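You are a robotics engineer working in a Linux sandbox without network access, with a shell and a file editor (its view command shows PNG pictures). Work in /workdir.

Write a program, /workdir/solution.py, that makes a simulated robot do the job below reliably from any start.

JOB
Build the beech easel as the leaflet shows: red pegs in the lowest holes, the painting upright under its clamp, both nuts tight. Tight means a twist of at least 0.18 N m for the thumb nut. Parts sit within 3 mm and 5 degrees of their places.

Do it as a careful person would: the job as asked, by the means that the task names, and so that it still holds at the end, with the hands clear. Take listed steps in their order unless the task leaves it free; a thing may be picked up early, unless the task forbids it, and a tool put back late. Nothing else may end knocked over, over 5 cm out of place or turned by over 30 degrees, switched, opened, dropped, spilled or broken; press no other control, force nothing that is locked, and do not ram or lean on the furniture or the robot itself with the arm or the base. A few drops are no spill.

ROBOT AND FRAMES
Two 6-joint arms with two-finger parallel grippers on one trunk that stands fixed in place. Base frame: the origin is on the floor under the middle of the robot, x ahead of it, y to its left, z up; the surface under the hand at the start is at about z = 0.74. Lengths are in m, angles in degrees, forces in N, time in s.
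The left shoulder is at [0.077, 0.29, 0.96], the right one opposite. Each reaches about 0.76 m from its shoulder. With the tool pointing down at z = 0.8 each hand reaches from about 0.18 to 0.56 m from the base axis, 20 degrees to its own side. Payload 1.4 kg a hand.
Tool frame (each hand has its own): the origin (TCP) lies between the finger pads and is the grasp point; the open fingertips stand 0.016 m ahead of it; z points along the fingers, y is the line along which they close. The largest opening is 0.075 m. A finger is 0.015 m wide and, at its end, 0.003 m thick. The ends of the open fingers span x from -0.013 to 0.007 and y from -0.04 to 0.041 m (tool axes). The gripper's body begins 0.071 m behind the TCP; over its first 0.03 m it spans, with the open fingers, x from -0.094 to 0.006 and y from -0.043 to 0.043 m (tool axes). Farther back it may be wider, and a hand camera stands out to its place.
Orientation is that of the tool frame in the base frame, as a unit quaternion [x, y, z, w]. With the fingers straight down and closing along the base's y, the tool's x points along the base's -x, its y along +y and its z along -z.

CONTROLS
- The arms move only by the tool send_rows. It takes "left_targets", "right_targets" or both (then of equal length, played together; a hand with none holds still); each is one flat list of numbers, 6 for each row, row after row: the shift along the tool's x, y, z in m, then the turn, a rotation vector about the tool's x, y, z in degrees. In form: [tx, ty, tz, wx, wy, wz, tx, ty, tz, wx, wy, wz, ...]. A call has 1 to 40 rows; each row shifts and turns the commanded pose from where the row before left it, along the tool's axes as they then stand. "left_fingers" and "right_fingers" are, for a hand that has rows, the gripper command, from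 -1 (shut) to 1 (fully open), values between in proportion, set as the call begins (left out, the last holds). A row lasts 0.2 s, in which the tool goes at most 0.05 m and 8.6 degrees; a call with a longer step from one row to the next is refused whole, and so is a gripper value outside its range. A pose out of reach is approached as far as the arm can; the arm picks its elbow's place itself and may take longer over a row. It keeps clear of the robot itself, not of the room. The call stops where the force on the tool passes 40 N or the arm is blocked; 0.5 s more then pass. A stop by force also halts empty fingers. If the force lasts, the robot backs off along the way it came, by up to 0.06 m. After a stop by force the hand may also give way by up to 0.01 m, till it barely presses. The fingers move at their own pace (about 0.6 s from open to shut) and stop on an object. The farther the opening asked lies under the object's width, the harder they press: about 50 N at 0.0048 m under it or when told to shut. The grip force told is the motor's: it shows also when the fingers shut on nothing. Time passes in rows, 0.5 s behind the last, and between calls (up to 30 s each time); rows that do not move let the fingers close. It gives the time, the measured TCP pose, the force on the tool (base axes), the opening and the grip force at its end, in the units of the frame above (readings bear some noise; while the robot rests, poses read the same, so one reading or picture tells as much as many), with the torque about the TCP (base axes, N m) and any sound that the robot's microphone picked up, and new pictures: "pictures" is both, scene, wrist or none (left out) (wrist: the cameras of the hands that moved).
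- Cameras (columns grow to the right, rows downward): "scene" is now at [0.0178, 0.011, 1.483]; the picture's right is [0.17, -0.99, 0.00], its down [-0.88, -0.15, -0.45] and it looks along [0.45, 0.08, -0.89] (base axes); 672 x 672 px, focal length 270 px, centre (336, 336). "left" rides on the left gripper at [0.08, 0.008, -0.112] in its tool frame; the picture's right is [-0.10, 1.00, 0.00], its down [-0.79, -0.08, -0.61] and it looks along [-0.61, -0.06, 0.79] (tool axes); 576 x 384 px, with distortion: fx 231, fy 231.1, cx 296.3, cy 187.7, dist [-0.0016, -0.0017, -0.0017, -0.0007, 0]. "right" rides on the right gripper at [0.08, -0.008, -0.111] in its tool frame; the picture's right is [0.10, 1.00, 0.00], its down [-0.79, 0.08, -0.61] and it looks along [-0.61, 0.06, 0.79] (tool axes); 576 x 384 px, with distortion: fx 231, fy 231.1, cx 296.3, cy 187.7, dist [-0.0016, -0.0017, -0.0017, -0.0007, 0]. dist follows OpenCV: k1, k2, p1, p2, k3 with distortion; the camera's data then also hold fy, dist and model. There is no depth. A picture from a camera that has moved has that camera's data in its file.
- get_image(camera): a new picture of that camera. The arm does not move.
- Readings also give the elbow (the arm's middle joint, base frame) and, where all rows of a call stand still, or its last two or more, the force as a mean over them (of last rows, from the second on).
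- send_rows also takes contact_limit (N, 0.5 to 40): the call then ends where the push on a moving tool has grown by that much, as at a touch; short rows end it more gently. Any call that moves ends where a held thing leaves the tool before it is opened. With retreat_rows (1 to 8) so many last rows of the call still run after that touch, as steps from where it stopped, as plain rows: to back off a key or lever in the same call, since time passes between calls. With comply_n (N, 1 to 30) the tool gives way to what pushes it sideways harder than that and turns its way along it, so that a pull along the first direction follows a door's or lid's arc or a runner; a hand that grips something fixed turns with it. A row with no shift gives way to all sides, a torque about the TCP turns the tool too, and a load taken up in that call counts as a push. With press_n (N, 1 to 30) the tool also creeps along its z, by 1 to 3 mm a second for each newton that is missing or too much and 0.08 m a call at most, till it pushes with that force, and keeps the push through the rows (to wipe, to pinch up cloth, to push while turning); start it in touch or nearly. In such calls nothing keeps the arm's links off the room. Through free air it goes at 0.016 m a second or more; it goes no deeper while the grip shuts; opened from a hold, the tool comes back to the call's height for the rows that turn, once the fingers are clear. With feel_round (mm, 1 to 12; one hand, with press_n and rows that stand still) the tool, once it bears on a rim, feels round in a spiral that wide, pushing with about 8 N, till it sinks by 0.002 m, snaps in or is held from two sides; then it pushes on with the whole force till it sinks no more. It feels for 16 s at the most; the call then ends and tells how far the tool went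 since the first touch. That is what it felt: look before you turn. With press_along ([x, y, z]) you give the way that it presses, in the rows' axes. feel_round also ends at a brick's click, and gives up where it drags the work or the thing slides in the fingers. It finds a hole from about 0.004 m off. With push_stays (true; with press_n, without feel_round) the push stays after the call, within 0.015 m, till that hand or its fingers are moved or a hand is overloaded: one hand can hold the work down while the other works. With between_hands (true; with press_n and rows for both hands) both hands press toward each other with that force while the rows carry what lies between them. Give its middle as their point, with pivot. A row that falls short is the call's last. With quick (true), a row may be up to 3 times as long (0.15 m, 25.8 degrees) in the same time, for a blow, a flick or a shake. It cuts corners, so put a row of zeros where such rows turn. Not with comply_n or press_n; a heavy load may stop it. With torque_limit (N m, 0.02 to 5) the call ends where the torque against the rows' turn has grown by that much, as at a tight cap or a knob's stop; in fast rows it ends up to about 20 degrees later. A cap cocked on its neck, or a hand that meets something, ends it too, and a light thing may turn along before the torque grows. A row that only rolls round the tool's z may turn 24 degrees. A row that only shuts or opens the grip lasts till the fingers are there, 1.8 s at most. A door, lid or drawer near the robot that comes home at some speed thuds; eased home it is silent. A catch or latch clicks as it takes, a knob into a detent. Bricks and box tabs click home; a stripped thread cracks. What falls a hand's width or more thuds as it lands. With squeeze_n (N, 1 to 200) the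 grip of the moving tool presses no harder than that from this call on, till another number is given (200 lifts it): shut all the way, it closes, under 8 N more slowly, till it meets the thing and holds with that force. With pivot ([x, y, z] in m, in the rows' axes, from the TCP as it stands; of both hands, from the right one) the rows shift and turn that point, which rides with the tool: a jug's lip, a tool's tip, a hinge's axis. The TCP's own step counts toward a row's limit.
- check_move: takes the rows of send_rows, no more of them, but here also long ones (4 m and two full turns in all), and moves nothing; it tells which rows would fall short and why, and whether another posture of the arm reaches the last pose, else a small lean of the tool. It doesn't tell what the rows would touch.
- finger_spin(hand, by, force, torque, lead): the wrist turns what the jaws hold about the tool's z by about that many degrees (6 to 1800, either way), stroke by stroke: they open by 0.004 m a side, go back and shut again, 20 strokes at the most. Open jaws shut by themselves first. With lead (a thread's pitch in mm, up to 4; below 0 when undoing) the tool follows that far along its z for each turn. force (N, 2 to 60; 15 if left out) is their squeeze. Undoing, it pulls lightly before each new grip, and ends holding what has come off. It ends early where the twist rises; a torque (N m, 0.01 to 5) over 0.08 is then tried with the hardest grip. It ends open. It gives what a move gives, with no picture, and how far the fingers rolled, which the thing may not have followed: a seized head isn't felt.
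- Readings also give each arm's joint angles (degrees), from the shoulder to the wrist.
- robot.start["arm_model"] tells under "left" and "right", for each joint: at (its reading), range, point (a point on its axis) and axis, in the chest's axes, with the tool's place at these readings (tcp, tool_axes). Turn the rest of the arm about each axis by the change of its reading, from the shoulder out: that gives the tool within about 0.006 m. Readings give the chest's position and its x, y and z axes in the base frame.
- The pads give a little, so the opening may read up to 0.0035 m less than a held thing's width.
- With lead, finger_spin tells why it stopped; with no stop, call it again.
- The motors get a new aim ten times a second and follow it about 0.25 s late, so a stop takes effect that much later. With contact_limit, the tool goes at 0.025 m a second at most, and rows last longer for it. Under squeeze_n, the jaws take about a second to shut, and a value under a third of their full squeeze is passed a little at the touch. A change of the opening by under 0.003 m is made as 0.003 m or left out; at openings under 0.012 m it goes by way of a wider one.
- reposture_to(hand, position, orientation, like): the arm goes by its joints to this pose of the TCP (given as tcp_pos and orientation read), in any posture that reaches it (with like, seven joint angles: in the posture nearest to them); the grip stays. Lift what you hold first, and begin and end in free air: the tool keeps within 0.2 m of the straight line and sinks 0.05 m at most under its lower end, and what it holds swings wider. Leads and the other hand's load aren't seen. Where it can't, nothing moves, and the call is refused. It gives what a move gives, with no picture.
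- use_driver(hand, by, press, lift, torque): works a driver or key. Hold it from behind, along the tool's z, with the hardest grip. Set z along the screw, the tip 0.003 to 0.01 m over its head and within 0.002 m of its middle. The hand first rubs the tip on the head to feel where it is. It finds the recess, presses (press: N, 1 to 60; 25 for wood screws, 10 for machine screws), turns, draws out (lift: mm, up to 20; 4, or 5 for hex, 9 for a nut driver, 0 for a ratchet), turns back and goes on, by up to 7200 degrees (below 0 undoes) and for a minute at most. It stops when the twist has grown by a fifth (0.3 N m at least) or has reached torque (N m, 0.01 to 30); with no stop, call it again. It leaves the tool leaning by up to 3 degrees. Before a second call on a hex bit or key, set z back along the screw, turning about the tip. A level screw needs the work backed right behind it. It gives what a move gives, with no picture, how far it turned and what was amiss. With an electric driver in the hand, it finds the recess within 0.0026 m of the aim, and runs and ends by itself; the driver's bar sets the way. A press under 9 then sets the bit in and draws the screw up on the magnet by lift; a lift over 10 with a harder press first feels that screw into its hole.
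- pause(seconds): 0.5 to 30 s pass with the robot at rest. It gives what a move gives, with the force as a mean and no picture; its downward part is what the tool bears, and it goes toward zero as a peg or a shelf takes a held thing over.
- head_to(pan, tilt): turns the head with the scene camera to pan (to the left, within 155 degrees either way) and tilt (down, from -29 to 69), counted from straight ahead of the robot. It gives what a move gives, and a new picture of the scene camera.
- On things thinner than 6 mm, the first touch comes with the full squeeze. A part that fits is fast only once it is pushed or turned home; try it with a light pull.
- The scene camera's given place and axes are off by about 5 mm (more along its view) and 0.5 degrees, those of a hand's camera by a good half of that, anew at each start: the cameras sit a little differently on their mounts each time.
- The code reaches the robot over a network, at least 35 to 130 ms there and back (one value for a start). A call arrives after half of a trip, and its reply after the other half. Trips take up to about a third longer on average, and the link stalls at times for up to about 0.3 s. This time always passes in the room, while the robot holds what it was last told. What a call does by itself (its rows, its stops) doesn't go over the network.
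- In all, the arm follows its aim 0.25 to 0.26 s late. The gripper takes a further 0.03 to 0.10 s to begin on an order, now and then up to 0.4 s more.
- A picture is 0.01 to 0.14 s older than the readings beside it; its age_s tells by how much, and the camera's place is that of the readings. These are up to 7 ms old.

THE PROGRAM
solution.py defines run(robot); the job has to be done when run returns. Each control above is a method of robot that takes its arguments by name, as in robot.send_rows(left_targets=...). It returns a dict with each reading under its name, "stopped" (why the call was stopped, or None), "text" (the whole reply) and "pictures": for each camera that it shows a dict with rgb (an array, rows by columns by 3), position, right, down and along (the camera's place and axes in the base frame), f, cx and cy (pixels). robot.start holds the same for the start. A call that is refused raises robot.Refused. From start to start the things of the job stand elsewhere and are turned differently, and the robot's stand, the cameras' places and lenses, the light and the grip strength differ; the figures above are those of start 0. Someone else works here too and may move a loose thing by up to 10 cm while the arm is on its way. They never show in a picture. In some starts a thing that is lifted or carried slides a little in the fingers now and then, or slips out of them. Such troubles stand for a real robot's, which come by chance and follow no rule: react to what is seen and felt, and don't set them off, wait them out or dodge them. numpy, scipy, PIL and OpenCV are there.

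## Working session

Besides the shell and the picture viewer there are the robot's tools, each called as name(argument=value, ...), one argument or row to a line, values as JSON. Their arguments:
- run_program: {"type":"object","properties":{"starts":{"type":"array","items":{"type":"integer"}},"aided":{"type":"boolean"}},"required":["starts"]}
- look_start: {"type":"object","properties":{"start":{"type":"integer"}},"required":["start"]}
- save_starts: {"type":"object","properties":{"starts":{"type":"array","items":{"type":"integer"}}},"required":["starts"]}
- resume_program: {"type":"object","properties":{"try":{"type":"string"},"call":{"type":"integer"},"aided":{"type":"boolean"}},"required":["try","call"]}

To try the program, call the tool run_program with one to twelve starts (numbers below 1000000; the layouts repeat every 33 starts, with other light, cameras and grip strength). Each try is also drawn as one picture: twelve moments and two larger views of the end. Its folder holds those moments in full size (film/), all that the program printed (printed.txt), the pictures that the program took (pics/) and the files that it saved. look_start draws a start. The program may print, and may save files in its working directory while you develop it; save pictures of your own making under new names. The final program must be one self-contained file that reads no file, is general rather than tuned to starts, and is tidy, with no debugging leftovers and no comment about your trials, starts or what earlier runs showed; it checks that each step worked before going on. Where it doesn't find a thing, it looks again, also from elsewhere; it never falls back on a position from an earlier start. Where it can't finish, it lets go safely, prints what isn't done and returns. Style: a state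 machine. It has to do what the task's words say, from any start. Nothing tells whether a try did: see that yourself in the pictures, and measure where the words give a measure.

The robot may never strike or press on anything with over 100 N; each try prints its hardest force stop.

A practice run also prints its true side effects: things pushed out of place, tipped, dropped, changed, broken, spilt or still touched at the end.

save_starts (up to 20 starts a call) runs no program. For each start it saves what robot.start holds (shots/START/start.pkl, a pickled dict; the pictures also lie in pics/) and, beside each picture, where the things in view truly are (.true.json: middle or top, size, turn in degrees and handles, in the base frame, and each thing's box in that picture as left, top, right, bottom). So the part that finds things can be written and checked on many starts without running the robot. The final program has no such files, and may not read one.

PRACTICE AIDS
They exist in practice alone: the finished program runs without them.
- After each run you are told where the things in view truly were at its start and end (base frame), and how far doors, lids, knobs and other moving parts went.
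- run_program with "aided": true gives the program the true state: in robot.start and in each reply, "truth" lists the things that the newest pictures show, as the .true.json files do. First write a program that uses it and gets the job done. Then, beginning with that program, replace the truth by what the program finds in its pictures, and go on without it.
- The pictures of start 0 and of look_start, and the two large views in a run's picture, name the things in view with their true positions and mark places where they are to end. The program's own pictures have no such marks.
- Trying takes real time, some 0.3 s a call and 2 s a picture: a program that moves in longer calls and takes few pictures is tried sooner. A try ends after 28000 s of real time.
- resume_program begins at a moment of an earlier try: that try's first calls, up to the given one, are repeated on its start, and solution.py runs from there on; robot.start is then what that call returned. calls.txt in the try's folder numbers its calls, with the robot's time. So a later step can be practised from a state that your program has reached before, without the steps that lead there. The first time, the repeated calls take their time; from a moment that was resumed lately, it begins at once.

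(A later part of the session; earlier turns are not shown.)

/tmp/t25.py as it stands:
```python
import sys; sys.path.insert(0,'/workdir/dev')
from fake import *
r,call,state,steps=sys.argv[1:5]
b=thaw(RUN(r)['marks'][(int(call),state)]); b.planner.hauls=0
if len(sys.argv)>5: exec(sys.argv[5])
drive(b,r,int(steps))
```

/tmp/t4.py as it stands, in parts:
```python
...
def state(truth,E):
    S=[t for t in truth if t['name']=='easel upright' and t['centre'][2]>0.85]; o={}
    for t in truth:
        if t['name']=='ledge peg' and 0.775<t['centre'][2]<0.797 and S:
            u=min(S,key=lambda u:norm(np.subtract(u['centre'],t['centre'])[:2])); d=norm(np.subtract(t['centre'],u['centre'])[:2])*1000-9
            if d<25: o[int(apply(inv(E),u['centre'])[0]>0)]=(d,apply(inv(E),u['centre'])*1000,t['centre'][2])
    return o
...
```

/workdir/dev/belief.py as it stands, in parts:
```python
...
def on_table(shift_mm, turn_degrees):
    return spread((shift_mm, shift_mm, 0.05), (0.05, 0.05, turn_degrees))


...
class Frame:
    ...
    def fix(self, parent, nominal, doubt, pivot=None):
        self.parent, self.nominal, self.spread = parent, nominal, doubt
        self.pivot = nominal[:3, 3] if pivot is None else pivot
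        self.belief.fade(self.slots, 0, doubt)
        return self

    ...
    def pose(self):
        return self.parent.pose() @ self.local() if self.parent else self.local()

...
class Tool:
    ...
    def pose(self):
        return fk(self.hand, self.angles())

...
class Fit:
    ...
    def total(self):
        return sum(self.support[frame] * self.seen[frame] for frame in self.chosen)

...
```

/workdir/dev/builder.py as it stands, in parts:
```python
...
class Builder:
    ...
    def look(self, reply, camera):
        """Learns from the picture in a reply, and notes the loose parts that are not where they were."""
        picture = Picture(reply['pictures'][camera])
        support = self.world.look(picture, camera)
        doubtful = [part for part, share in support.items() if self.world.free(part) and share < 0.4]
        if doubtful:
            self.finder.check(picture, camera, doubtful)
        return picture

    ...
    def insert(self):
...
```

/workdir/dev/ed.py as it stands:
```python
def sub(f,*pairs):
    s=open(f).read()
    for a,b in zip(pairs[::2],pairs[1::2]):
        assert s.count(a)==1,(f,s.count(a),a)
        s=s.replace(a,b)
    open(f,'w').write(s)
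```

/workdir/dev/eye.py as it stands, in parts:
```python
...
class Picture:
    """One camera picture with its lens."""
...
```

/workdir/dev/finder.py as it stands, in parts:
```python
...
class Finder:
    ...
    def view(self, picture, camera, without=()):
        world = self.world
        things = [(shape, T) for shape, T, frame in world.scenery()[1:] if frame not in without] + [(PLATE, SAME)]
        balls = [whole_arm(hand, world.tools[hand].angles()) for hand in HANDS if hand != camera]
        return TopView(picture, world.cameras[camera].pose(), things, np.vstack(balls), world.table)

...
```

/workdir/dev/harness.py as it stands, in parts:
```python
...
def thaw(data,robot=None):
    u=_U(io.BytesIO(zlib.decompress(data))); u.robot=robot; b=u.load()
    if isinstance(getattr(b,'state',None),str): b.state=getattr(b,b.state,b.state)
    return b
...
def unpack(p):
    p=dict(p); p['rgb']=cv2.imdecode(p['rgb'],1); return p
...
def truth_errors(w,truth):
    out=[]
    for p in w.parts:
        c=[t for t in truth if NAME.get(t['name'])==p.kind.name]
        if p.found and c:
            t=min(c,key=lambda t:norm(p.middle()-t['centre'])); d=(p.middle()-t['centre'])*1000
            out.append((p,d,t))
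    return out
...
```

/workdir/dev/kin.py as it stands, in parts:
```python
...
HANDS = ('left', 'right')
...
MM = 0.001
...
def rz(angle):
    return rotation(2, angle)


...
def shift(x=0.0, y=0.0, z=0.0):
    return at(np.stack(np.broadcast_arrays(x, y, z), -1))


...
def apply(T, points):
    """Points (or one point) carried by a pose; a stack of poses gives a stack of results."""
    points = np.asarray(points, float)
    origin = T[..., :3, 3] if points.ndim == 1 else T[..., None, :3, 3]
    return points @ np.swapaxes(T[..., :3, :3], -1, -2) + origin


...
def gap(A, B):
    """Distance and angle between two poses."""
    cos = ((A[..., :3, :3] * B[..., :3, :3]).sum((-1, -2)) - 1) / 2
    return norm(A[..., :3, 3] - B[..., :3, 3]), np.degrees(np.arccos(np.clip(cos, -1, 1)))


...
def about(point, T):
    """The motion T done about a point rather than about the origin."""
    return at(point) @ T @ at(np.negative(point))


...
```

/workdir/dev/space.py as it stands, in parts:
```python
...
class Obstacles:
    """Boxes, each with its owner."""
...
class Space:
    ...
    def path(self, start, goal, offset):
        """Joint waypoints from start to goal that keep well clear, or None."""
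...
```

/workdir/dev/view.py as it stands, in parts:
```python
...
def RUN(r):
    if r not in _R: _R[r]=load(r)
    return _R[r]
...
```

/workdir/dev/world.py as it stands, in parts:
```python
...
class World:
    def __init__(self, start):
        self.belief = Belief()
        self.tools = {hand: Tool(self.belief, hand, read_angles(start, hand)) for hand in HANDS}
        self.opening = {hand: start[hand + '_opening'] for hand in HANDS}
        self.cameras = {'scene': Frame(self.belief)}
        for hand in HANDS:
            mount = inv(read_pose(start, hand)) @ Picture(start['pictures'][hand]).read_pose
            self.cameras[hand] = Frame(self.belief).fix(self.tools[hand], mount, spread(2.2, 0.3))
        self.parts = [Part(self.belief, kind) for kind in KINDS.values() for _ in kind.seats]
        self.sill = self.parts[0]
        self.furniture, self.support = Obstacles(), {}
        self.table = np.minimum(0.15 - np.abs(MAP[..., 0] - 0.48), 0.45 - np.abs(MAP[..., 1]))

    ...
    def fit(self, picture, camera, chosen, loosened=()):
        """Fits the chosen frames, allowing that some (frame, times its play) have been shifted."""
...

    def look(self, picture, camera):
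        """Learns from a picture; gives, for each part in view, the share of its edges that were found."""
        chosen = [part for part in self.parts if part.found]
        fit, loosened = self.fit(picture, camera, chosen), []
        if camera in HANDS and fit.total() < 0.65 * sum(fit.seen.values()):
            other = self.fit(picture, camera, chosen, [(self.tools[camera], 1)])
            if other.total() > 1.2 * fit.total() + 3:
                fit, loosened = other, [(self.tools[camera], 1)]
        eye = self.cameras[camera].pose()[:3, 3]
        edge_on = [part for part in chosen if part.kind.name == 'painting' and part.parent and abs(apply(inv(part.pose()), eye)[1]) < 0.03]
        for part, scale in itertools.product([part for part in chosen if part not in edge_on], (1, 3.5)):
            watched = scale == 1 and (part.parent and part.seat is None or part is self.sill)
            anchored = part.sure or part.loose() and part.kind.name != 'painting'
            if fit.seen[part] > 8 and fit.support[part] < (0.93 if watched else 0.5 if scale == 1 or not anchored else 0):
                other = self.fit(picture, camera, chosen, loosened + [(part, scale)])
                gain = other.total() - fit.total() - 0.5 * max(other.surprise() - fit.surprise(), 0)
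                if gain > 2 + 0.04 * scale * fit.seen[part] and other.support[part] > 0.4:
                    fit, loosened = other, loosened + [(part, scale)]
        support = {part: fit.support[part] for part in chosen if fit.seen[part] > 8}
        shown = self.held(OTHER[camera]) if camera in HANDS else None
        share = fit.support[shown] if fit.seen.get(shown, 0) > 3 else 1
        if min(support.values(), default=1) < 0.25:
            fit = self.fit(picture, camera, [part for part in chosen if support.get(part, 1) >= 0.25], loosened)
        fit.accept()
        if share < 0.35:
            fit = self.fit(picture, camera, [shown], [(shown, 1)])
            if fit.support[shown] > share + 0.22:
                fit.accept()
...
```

run_program(
  starts=[57],
  aided=true,
)

```text
start 57: the program ran to its end; ended at 108 s after 27 calls; force stops 0; side effects: ea clamp is still touched; picture: runs/049_start57/film.png
truly, at the start (base frame, m): easel sill middle [0.579, -0.109, 0.754], turned -62.0 degrees; easel foot middle [0.481, 0.131, 0.754], turned -91.0 degrees; easel foot middle [0.484, -0.449, 0.754], turned 71.0 degrees; dipper rail middle [0.314, 0.014, 0.754], turned -94.0 degrees; dipper cup middle [0.29, -0.237, 0.757], turned -132.0 degrees; easel upright middle [0.495, 0.19, 0.752], turned -88.0 degrees; ledge peg middle [0.354, 0.133, 0.748], turned -66.0 degrees; easel upright middle [0.55, 0.276, 0.752], turned -94.0 degrees; ledge peg middle [0.435, 0.064, 0.748], turned -62.0 degrees; easel ledge middle [0.551, -0.254, 0.751], turned -1.0 degrees; small canvas painting middle [0.518, 0.403, 0.79], turned -17.0 degrees; canvas clamp middle [0.424, -0.13, 0.751], turned -63.0 degrees; head rail middle [0.322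, 0.31, 0.746], turned -43.0 degrees; thumb nut middle [0.667, -0.345, 0.749], turned 109.0 degrees; thumb nut middle [0.412, -0.33, 0.749], turned -62.0 degrees
truly, at the end (base frame, m): easel sill middle [0.579, -0.109, 0.754], turned -62.0 degrees; easel foot middle [0.481, 0.131, 0.754], turned -91.0 degrees; easel foot middle [0.484, -0.449, 0.754], turned 71.0 degrees; dipper rail middle [0.314, 0.014, 0.754], turned -94.0 degrees; dipper cup middle [0.29, -0.237, 0.757], turned -132.0 degrees; easel upright middle [0.495, 0.19, 0.752], turned -88.0 degrees; ledge peg middle [0.354, 0.133, 0.748], turned -66.0 degrees; easel upright middle [0.55, 0.276, 0.752], turned -94.0 degrees; ledge peg middle [0.435, 0.064, 0.748], turned -62.0 degrees; easel ledge middle [0.566, -0.33, 0.751], turned 40.0 degrees; small canvas painting middle [0.518, 0.403, 0.79], turned -17.0 degrees; canvas clamp middle [0.317, -0.429, 0.751], turned -60.0 degrees; head rail middle [0.322, 0.31, 0.746], turned -43.0 degrees; thumb nut middle [0.667, -0.345, 0.749], turned 109.0 degrees; thumb nut middle [0.412, -0.33, 0.749], turned -62.0 degrees
CAP
WALL 145 cpu 49 {'call': 36, 'pic': 61}
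```

```bash
cd /workdir/dev; cat > /tmp/t26.py <<'E'
import sys; sys.path.insert(0,'/workdir/dev')
from view import *
import time
def agg(f,built):
    s=sum(f.seen[p] for p in built); return s, sum(f.seen[p]*f.support[p] for p in built)/(s+1e-9)
r=sys.argv[1]; a,z=map(int,sys.argv[2:4]); n=0
for L in RUN(r)['looks']:
    if not a<=L[0]<=z or not L[4]: continue
    b=thaw(L[2]); w=b.world
    if w.sill.seat is None: continue
    pic=Picture(unpack(L[3])); chosen=[p for p in w.parts if p.found]; built=[p for p in chosen if p.seat is not None]
    f=w.fit(pic,L[1],chosen); s,u=agg(f,built); n+=1
    if s<15 or u>0.33: continue
    row='%d %s %s seen %.0f sup %.2f |'%(L[0],L[1],b.state.__name__,s,u); p0=w.sill.pose()
    for scale in (1,2,3.5):
        g=w.fit(pic,L[1],chosen,[(w.sill,scale)]); s,u=agg(g,built); m=w.belief.mean; w.belief.mean=g.mean; d=(w.sill.pose()[:2,3]-p0[:2,3])*1e3; w.belief.mean=m
        row+=' %.1f: %.0f %.2f (%.0f,%.0f) |'%(scale,s,u,*d)
    print(row,flush=True)
print(n,'looks')
E
python3 /tmp/t26.py 048_start48 840 1040 > /tmp/o1 2>&1 & python3 /tmp/t26.py 048_start33 600 1300 > /tmp/o2 2>&1; wait; cat /tmp/o1 /tmp/o2
```

```text
884 right offer seen 266 sup 0.03 | 1.0: 268 0.08 (4,-12) | 2.0: 277 0.18 (-1,-17) | 3.5: 288 0.59 (16,-22) |
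886 left look_on seen 324 sup 0.09 | 1.0: 319 0.10 (5,-7) | 2.0: 300 0.68 (17,-26) | 3.5: 300 0.68 (17,-27) |
888 right align seen 349 sup 0.02 | 1.0: 318 0.04 (-0,-5) | 2.0: 321 0.08 (3,-15) | 3.5: 315 0.07 (-12,-16) |
889 left align seen 310 sup 0.29 | 1.0: 309 0.30 (0,-0) | 2.0: 310 0.30 (0,-0) | 3.5: 311 0.38 (-4,4) |
892 right insert seen 364 sup 0.04 | 1.0: 361 0.04 (2,-4) | 2.0: 331 0.12 (-8,-11) | 3.5: 323 0.09 (2,-13) |
897 right insert seen 345 sup 0.04 | 1.0: 335 0.04 (-4,-6) | 2.0: 337 0.16 (5,-18) | 3.5: 340 0.16 (5,-18) |
901 right align seen 317 sup 0.06 | 1.0: 310 0.08 (-2,-5) | 2.0: 335 0.61 (13,-16) | 3.5: 336 0.61 (12,-17) |
907 right insert seen 318 sup 0.05 | 1.0: 316 0.07 (-2,-4) | 2.0: 334 0.61 (12,-18) | 3.5: 334 0.61 (12,-19) |
913 right insert seen 337 sup 0.07 | 1.0: 337 0.08 (-2,-1) | 2.0: 342 0.64 (9,-11) | 3.5: 346 0.64 (8,-12) |
914 left insert seen 320 sup 0.13 | 1.0: 294 0.70 (-5,3) | 2.0: 298 0.70 (-5,3) | 3.5: 296 0.70 (-5,2) |
916 left look_on seen 580 sup 0.03 | 1.0: 583 0.03 (-3,4) | 2.0: 506 0.10 (14,20) | 3.5: 509 0.08 (21,23) |
918 right align seen 205 sup 0.10 | 1.0: 314 0.75 (17,13) | 2.0: 314 0.75 (16,14) | 3.5: 314 0.75 (15,14) |
919 left align seen 461 sup 0.06 | 1.0: 464 0.06 (0,-5) | 2.0: 489 0.04 (-3,-22) | 3.5: 501 0.04 (-7,-22) |
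940 left look_on seen 275 sup 0.05 | 1.0: 269 0.03 (-1,-1) | 2.0: 376 0.10 (24,12) | 3.5: 465 0.14 (46,6) |
967 left look_on seen 363 sup 0.29 | 1.0: 367 0.28 (-3,2) | 2.0: 367 0.27 (-6,3) | 3.5: 363 0.28 (-15,-1) |
73 looks
1110 right tend seen 537 sup 0.06 | 1.0: 507 0.10 (1,-8) | 2.0: 501 0.12 (12,-17) | 3.5: 403 0.55 (30,-35) |
170 looks
```

```bash
cd /workdir/dev; python3 - <<'E'
from ed import sub
sub('world.py', '''    def look(self, picture, camera):
        """Learns from a picture; gives, for each part in view, the share of its edges that were found."""
        chosen = [part for part in self.parts if part.found]
        fit, loosened = self.fit(picture, camera, chosen), []
''','''    def misplaced(self, fit, share=0.2):
        """Whether less than a share shows of the easel, where much of it should be in view."""
        built = [part for part in fit.chosen if part.seat is not None]
        seen = sum(fit.seen[part] for part in built)
        return len(built) > 3 and seen > 60 and sum(fit.seen[part] * fit.support[part] for part in built) < share * seen

    def look(self, picture, camera):
        """Learns from a picture; gives, for each part in view, the share of its edges that were found."""
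        chosen = [part for part in self.parts if part.found]
        fit, loosened = self.fit(picture, camera, chosen), []
        for scale in (2, 3.5, 6):
            if self.misplaced(fit):
                other = self.fit(picture, camera, chosen, [(self.sill, scale)])
                if not self.misplaced(other, 0.45) and other.total() > 1.5 * fit.total():
                    fit, loosened = other, [(self.sill, scale)]
''', '''            other = self.fit(picture, camera, chosen, [(self.tools[camera], 1)])
            if other.total() > 1.2 * fit.total() + 3:
                fit, loosened = other, [(self.tools[camera], 1)]
''','''            other = self.fit(picture, camera, chosen, loosened + [(self.tools[camera], 1)])
            if other.total() > 1.2 * fit.total() + 3:
                fit, loosened = other, loosened + [(self.tools[camera], 1)]
''','''        support = {part: fit.support[part] for part in chosen if fit.seen[part] > 8}
''','''        support, self.adrift = {part: fit.support[part] for part in chosen if fit.seen[part] > 8}, self.misplaced(fit)
''','''        self.furniture, self.support = Obstacles(), {}
''','''        self.furniture, self.support, self.adrift = Obstacles(), {}, False
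''')
sub('builder.py','''        support = self.world.look(picture, camera)
        doubtful''','''        support = self.world.look(picture, camera)
        if self.world.adrift and camera in HANDS:
            self.world.look(Picture(self.arms.robot.get_image(camera='scene')['pictures']['scene']), 'scene')
            support = self.world.look(picture, camera)
        doubtful''')
E
cat > /tmp/t27.py <<'E'
import sys; sys.path.insert(0,'/workdir/dev')
from view import *
import time
rng=np.random.default_rng(1)
for s in sys.argv[1:]:
    r='048_start'+s
    Ls=[L for L in RUN(r)['looks'] if L[1]=='scene']
    for L in Ls[-1:]+Ls[len(Ls)//2:len(Ls)//2+1]:
        row=''
        for d in (0,15,25,35,50):
            b=thaw(L[2]); w=b.world
            if w.sill.seat is None or sum(p.seat is not None for p in w.parts)<4: break
            p0=w.sill.pose(); a=rng.uniform(0,7); T=shift(d*MM*math.cos(a),d*MM*math.sin(a))@about(p0[:3,3],rz(d/5))
            w.sill.fix(None,T@p0,on_table(1,0.5)); t=time.time()
            w.look(Picture(unpack(L[3])),'scene'); g=gap(w.sill.pose(),p0)
            row+=' %d: %.1fmm %.1f° %s %.0fs|'%(d,g[0]*1e3,g[1],'ADRIFT' if w.adrift else '',time.time()-t)
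        print(s,L[0],row,flush=True)
E
python3 /tmp/t27.py 38 51 48 > /tmp/o1 2>&1 & python3 /tmp/t27.py 53 54 33 > /tmp/o2 2>&1; wait; cat /tmp/o1 /tmp/o2; sed -n '/def look/,/return/p' harness.py | head -50
```

```text
38 1251  0: 0.3mm 0.2°  0s| 15: 8.1mm 0.2°  0s| 25: 4.7mm 0.4°  1s| 35: 9.9mm 0.4°  1s| 50: 7.2mm 0.3°  1s|
38 1251  0: 0.3mm 0.2°  0s| 15: 11.7mm 0.6°  0s| 25: 24.1mm 2.0°  0s| 35: 25.0mm 1.3°  0s| 50: 50.0mm 10.0° ADRIFT 3s|
51 1344  0: 0.2mm 0.2°  0s| 15: 14.4mm 1.2°  0s| 25: 24.4mm 2.7°  0s| 35: 13.1mm 0.1°  1s| 50: 9.8mm 0.7°  1s|
51 1344  0: 0.2mm 0.2°  0s| 15: 14.8mm 1.8°  0s| 25: 24.2mm 2.4°  0s| 35: 34.6mm 4.1°  1s| 50: 11.2mm 0.9°  1s|
48 1039  0: 9.3mm 3.6°  1s| 15: 13.7mm 3.8°  1s| 25: 23.9mm 3.9°  1s| 35: 33.9mm 6.9°  1s| 50: 26.5mm 1.6°  1s|
48 667  0: 2.3mm 0.2°  1s| 15: 3.4mm 0.1°  1s| 25: 2.9mm 0.3°  1s| 35: 3.7mm 0.6°  1s| 50: 3.6mm 0.2°  1s|
53 1137  0: 0.1mm 0.2°  1s| 15: 14.8mm 1.7°  0s| 25: 24.9mm 2.9°  0s| 35: 34.5mm 3.6°  1s| 50: 7.0mm 0.6°  1s|
53 1137  0: 0.1mm 0.2°  0s| 15: 14.5mm 1.4°  0s| 25: 24.1mm 2.2°  0s| 35: 7.5mm 0.1°  1s| 50: 9.2mm 0.7°  1s|
54 1115  0: 0.2mm 0.3°  0s| 15: 14.4mm 1.1°  0s| 25: 24.4mm 2.6°  0s| 35: 10.5mm 0.1°  1s| 50: 49.0mm 5.3°  1s|
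54 1115  0: 0.2mm 0.3°  0s| 15: 14.7mm 1.9°  0s| 25: 24.1mm 2.3°  1s| 35: 34.6mm 4.1°  1s| 50: 49.3mm 5.5°  1s|
33 1200  0: 0.3mm 0.6°  0s| 15: 14.7mm 2.2°  0s| 25: 9.8mm 0.9°  1s| 35: 34.8mm 4.3°  1s| 50: 22.9mm 1.9°  1s|
33 1126  0: 2.7mm 0.7°  0s| 15: 13.9mm 2.3°  0s| 25: 25.0mm 3.6°  0s| 35: 34.6mm 5.2°  1s| 50: 19.0mm 2.9°  1s|
    def look(self,reply,camera,*a,**k):
        R=self.arms.robot
        if KEEP: keep('looks',None,(R.n,camera,freeze(self),pack(reply['pictures'][camera]),reply.get('truth')))
        pic=super().look(reply,camera,*a,**k); m=self.move; s=LAST[0]
        e=''
        if m and reply.get('truth'):
            E={p:d for p,d,t in truth_errors(self.world,reply['truth'])}; w=self.world
            if m.part in E and w.sill in E and w.sill.seat is not None and m.part is not w.sill: e='err %s sill %s'%(rel_err(w,m.part,reply['truth']).round(1),E[w.sill].round(0))
        print('  %s#%d'%('look' if not m or camera==m.hand else 'eye2',R.n),' '.join('%s:%.2f'%(p.kind.name[:4],v) for p,v in s.items() if v<0.4 or m and p is m.part),e)
        return pic
```

```bash
cd /workdir/dev; python3 - <<'E'
from ed import sub
sub('world.py', '''    def look(self, picture, camera):
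        """Learns from a picture; gives, for each part in view, the share of its edges that were found."""
        chosen = [part for part in self.parts if part.found]
        fit, loosened = self.fit(picture, camera, chosen), []
        for scale in (2, 3.5, 6):
            if self.misplaced(fit):
                other = self.fit(picture, camera, chosen, [(self.sill, scale)])
                if not self.misplaced(other, 0.45) and other.total() > 1.5 * fit.total():
                    fit, loosened = other, [(self.sill, scale)]
''','''    def relocate(self, picture, camera, fit):
        """Searches round about for an easel that has slid away; tells whether it was found."""
        mean = self.belief.mean
        for step in np.vstack([np.zeros(3), apply(rz(np.arange(0, 360, 60)), 0.025 * X)]):
            self.belief.mean = mean.copy()
            self.belief.mean[self.sill.slots[:3]] += step
            other = self.fit(picture, camera, fit.chosen, [(self.sill, 2.5)])
            self.belief.mean = other.mean
            found, self.belief.mean = self.sill.pose(), mean
            if not self.misplaced(other, 0.5) and other.total() > 1.5 * fit.total():
                self.sill.fix(None, found, on_table(2, 1))
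                return True
        return False

    def look(self, picture, camera):
        """Learns from a picture; gives, for each part in view, the share of its edges that were found."""
        chosen = [part for part in self.parts if part.found]
        fit, loosened = self.fit(picture, camera, chosen), []
        if camera in HANDS and self.misplaced(fit) and self.relocate(picture, camera, fit):
            fit = self.fit(picture, camera, chosen)
''', '''            other = self.fit(picture, camera, chosen, loosened + [(self.tools[camera], 1)])
            if other.total() > 1.2 * fit.total() + 3:
                fit, loosened = other, loosened + [(self.tools[camera], 1)]
''','''            other = self.fit(picture, camera, chosen, [(self.tools[camera], 1)])
            if other.total() > 1.2 * fit.total() + 3:
                fit, loosened = other, [(self.tools[camera], 1)]
''','''        support, self.adrift = {part: fit.support[part] for part in chosen if fit.seen[part] > 8}, self.misplaced(fit)
''','''        support = {part: fit.support[part] for part in chosen if fit.seen[part] > 8}
''','''        self.furniture, self.support, self.adrift = Obstacles(), {}, False
''','''        self.furniture, self.support = Obstacles(), {}
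''')
sub('builder.py','''        if self.world.adrift and camera in HANDS:
            self.world.look(Picture(self.arms.robot.get_image(camera='scene')['pictures']['scene']), 'scene')
            support = self.world.look(picture, camera)
''','')
E
grep -n "^def apply" -A4 kin.py; cat > /tmp/t28.py <<'E'
import sys; sys.path.insert(0,'/workdir/dev')
from view import *
import time
r=sys.argv[1]; a,z,stepn=map(int,sys.argv[2:5]); n=0
for L in RUN(r)['looks'][::stepn]:
    if not a<=L[0]<=z or not L[4] or L[1]=='scene': continue
    b=thaw(L[2]); w=b.world
    if w.sill.seat is None: continue
    pic=Picture(unpack(L[3])); chosen=[p for p in w.parts if p.found]
    f=w.fit(pic,L[1],chosen); n+=1
    if not w.misplaced(f): continue
    e=lambda:{p:d for p,d,t in truth_errors(w,L[4])}.get(w.sill,np.zeros(3)).round(0)
    e0=e(); t=time.time(); ok=w.relocate(pic,L[1],f)
    print(r,L[0],L[1],b.state.__name__,e0,ok,e(),'%.1fs'%(time.time()-t),flush=True)
print(n,'looks')
E
(python3 /tmp/t28.py 048_start48 840 1040 1; python3 /tmp/t28.py 048_start54 200 1300 3) > /tmp/o1 2>&1 & (python3 /tmp/t28.py 048_start33 1100 1130 1;python3 /tmp/t28.py 048_start51 200 1300 3;  python3 /tmp/t28.py 048_start37 200 1300 3) > /tmp/o2 2>&1; wait; cat /tmp/o1 /tmp/o2
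```

```text
60:def apply(T, points):
61-    """Points (or one point) carried by a pose; a stack of poses gives a stack of results."""
62-    points = np.asarray(points, float)
63-    origin = T[..., :3, 3] if points.ndim == 1 else T[..., None, :3, 3]
64-    return points @ np.swapaxes(T[..., :3, :3], -1, -2) + origin
048_start48 884 right offer [-22.  24.   1.] True [-6.  2.  1.] 0.8s
048_start48 886 left look_on [-22.  23.   1.] True [-5. -3.  1.] 0.3s
048_start48 888 right align [-23.  24.   1.] True [-4.  2.  1.] 0.8s
048_start48 892 right insert [-24.  24.   1.] False [-24.  24.   1.] 3.4s
048_start48 897 right insert [-24.  24.   1.] True [-3.  2.  1.] 0.9s
048_start48 901 right align [-25.  25.   1.] True [-13.   9.   1.] 0.5s
048_start48 907 right insert [-25.  25.   1.] True [-13.   7.   1.] 0.4s
048_start48 913 right insert [-25.  25.   1.] True [-17.  13.   1.] 0.4s
048_start48 914 left insert [-20.  23.   1.] True [-25.  25.   1.] 0.3s
048_start48 916 left look_on [-18.  23.   1.] False [-18.  23.   1.] 3.5s
048_start48 918 right align [-18.  23.   1.] True [-2. 38.  1.] 0.4s
048_start48 919 left align [ 0. 31.  1.] False [ 0. 31.  1.] 3.6s
048_start48 940 left look_on [-0. 28.  1.] False [-0. 28.  1.] 2.4s
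72 looks
113 looks
048_start33 1110 right tend [-37.  26.  -0.] True [-7. -9. -0.] 1.2s
5 looks
131 looks
42 looks
```

```bash
cd /workdir/dev; mkdir -p bak050; cp head.py kin.py shapes.py parts.py eye.py belief.py space.py world.py finder.py grasps.py routes.py planner.py arms.py builder.py harness.py bak050/; python3 mk.py e1; python3 -c "
import sys; sys.path.insert(0,'/workdir'); import solution; print('ok')"; python3 /tmp/t25.py 048_start37 443 choose 3 | tail -3
```

```text
ok
#4 take
  settle 1.7 0.1 [-0.  -0.   0.  -0.1  0.  -0. ]
  settle 3.1 0.6 [-0.1  0.   0.2  0.2  0.5 -0. ]
```

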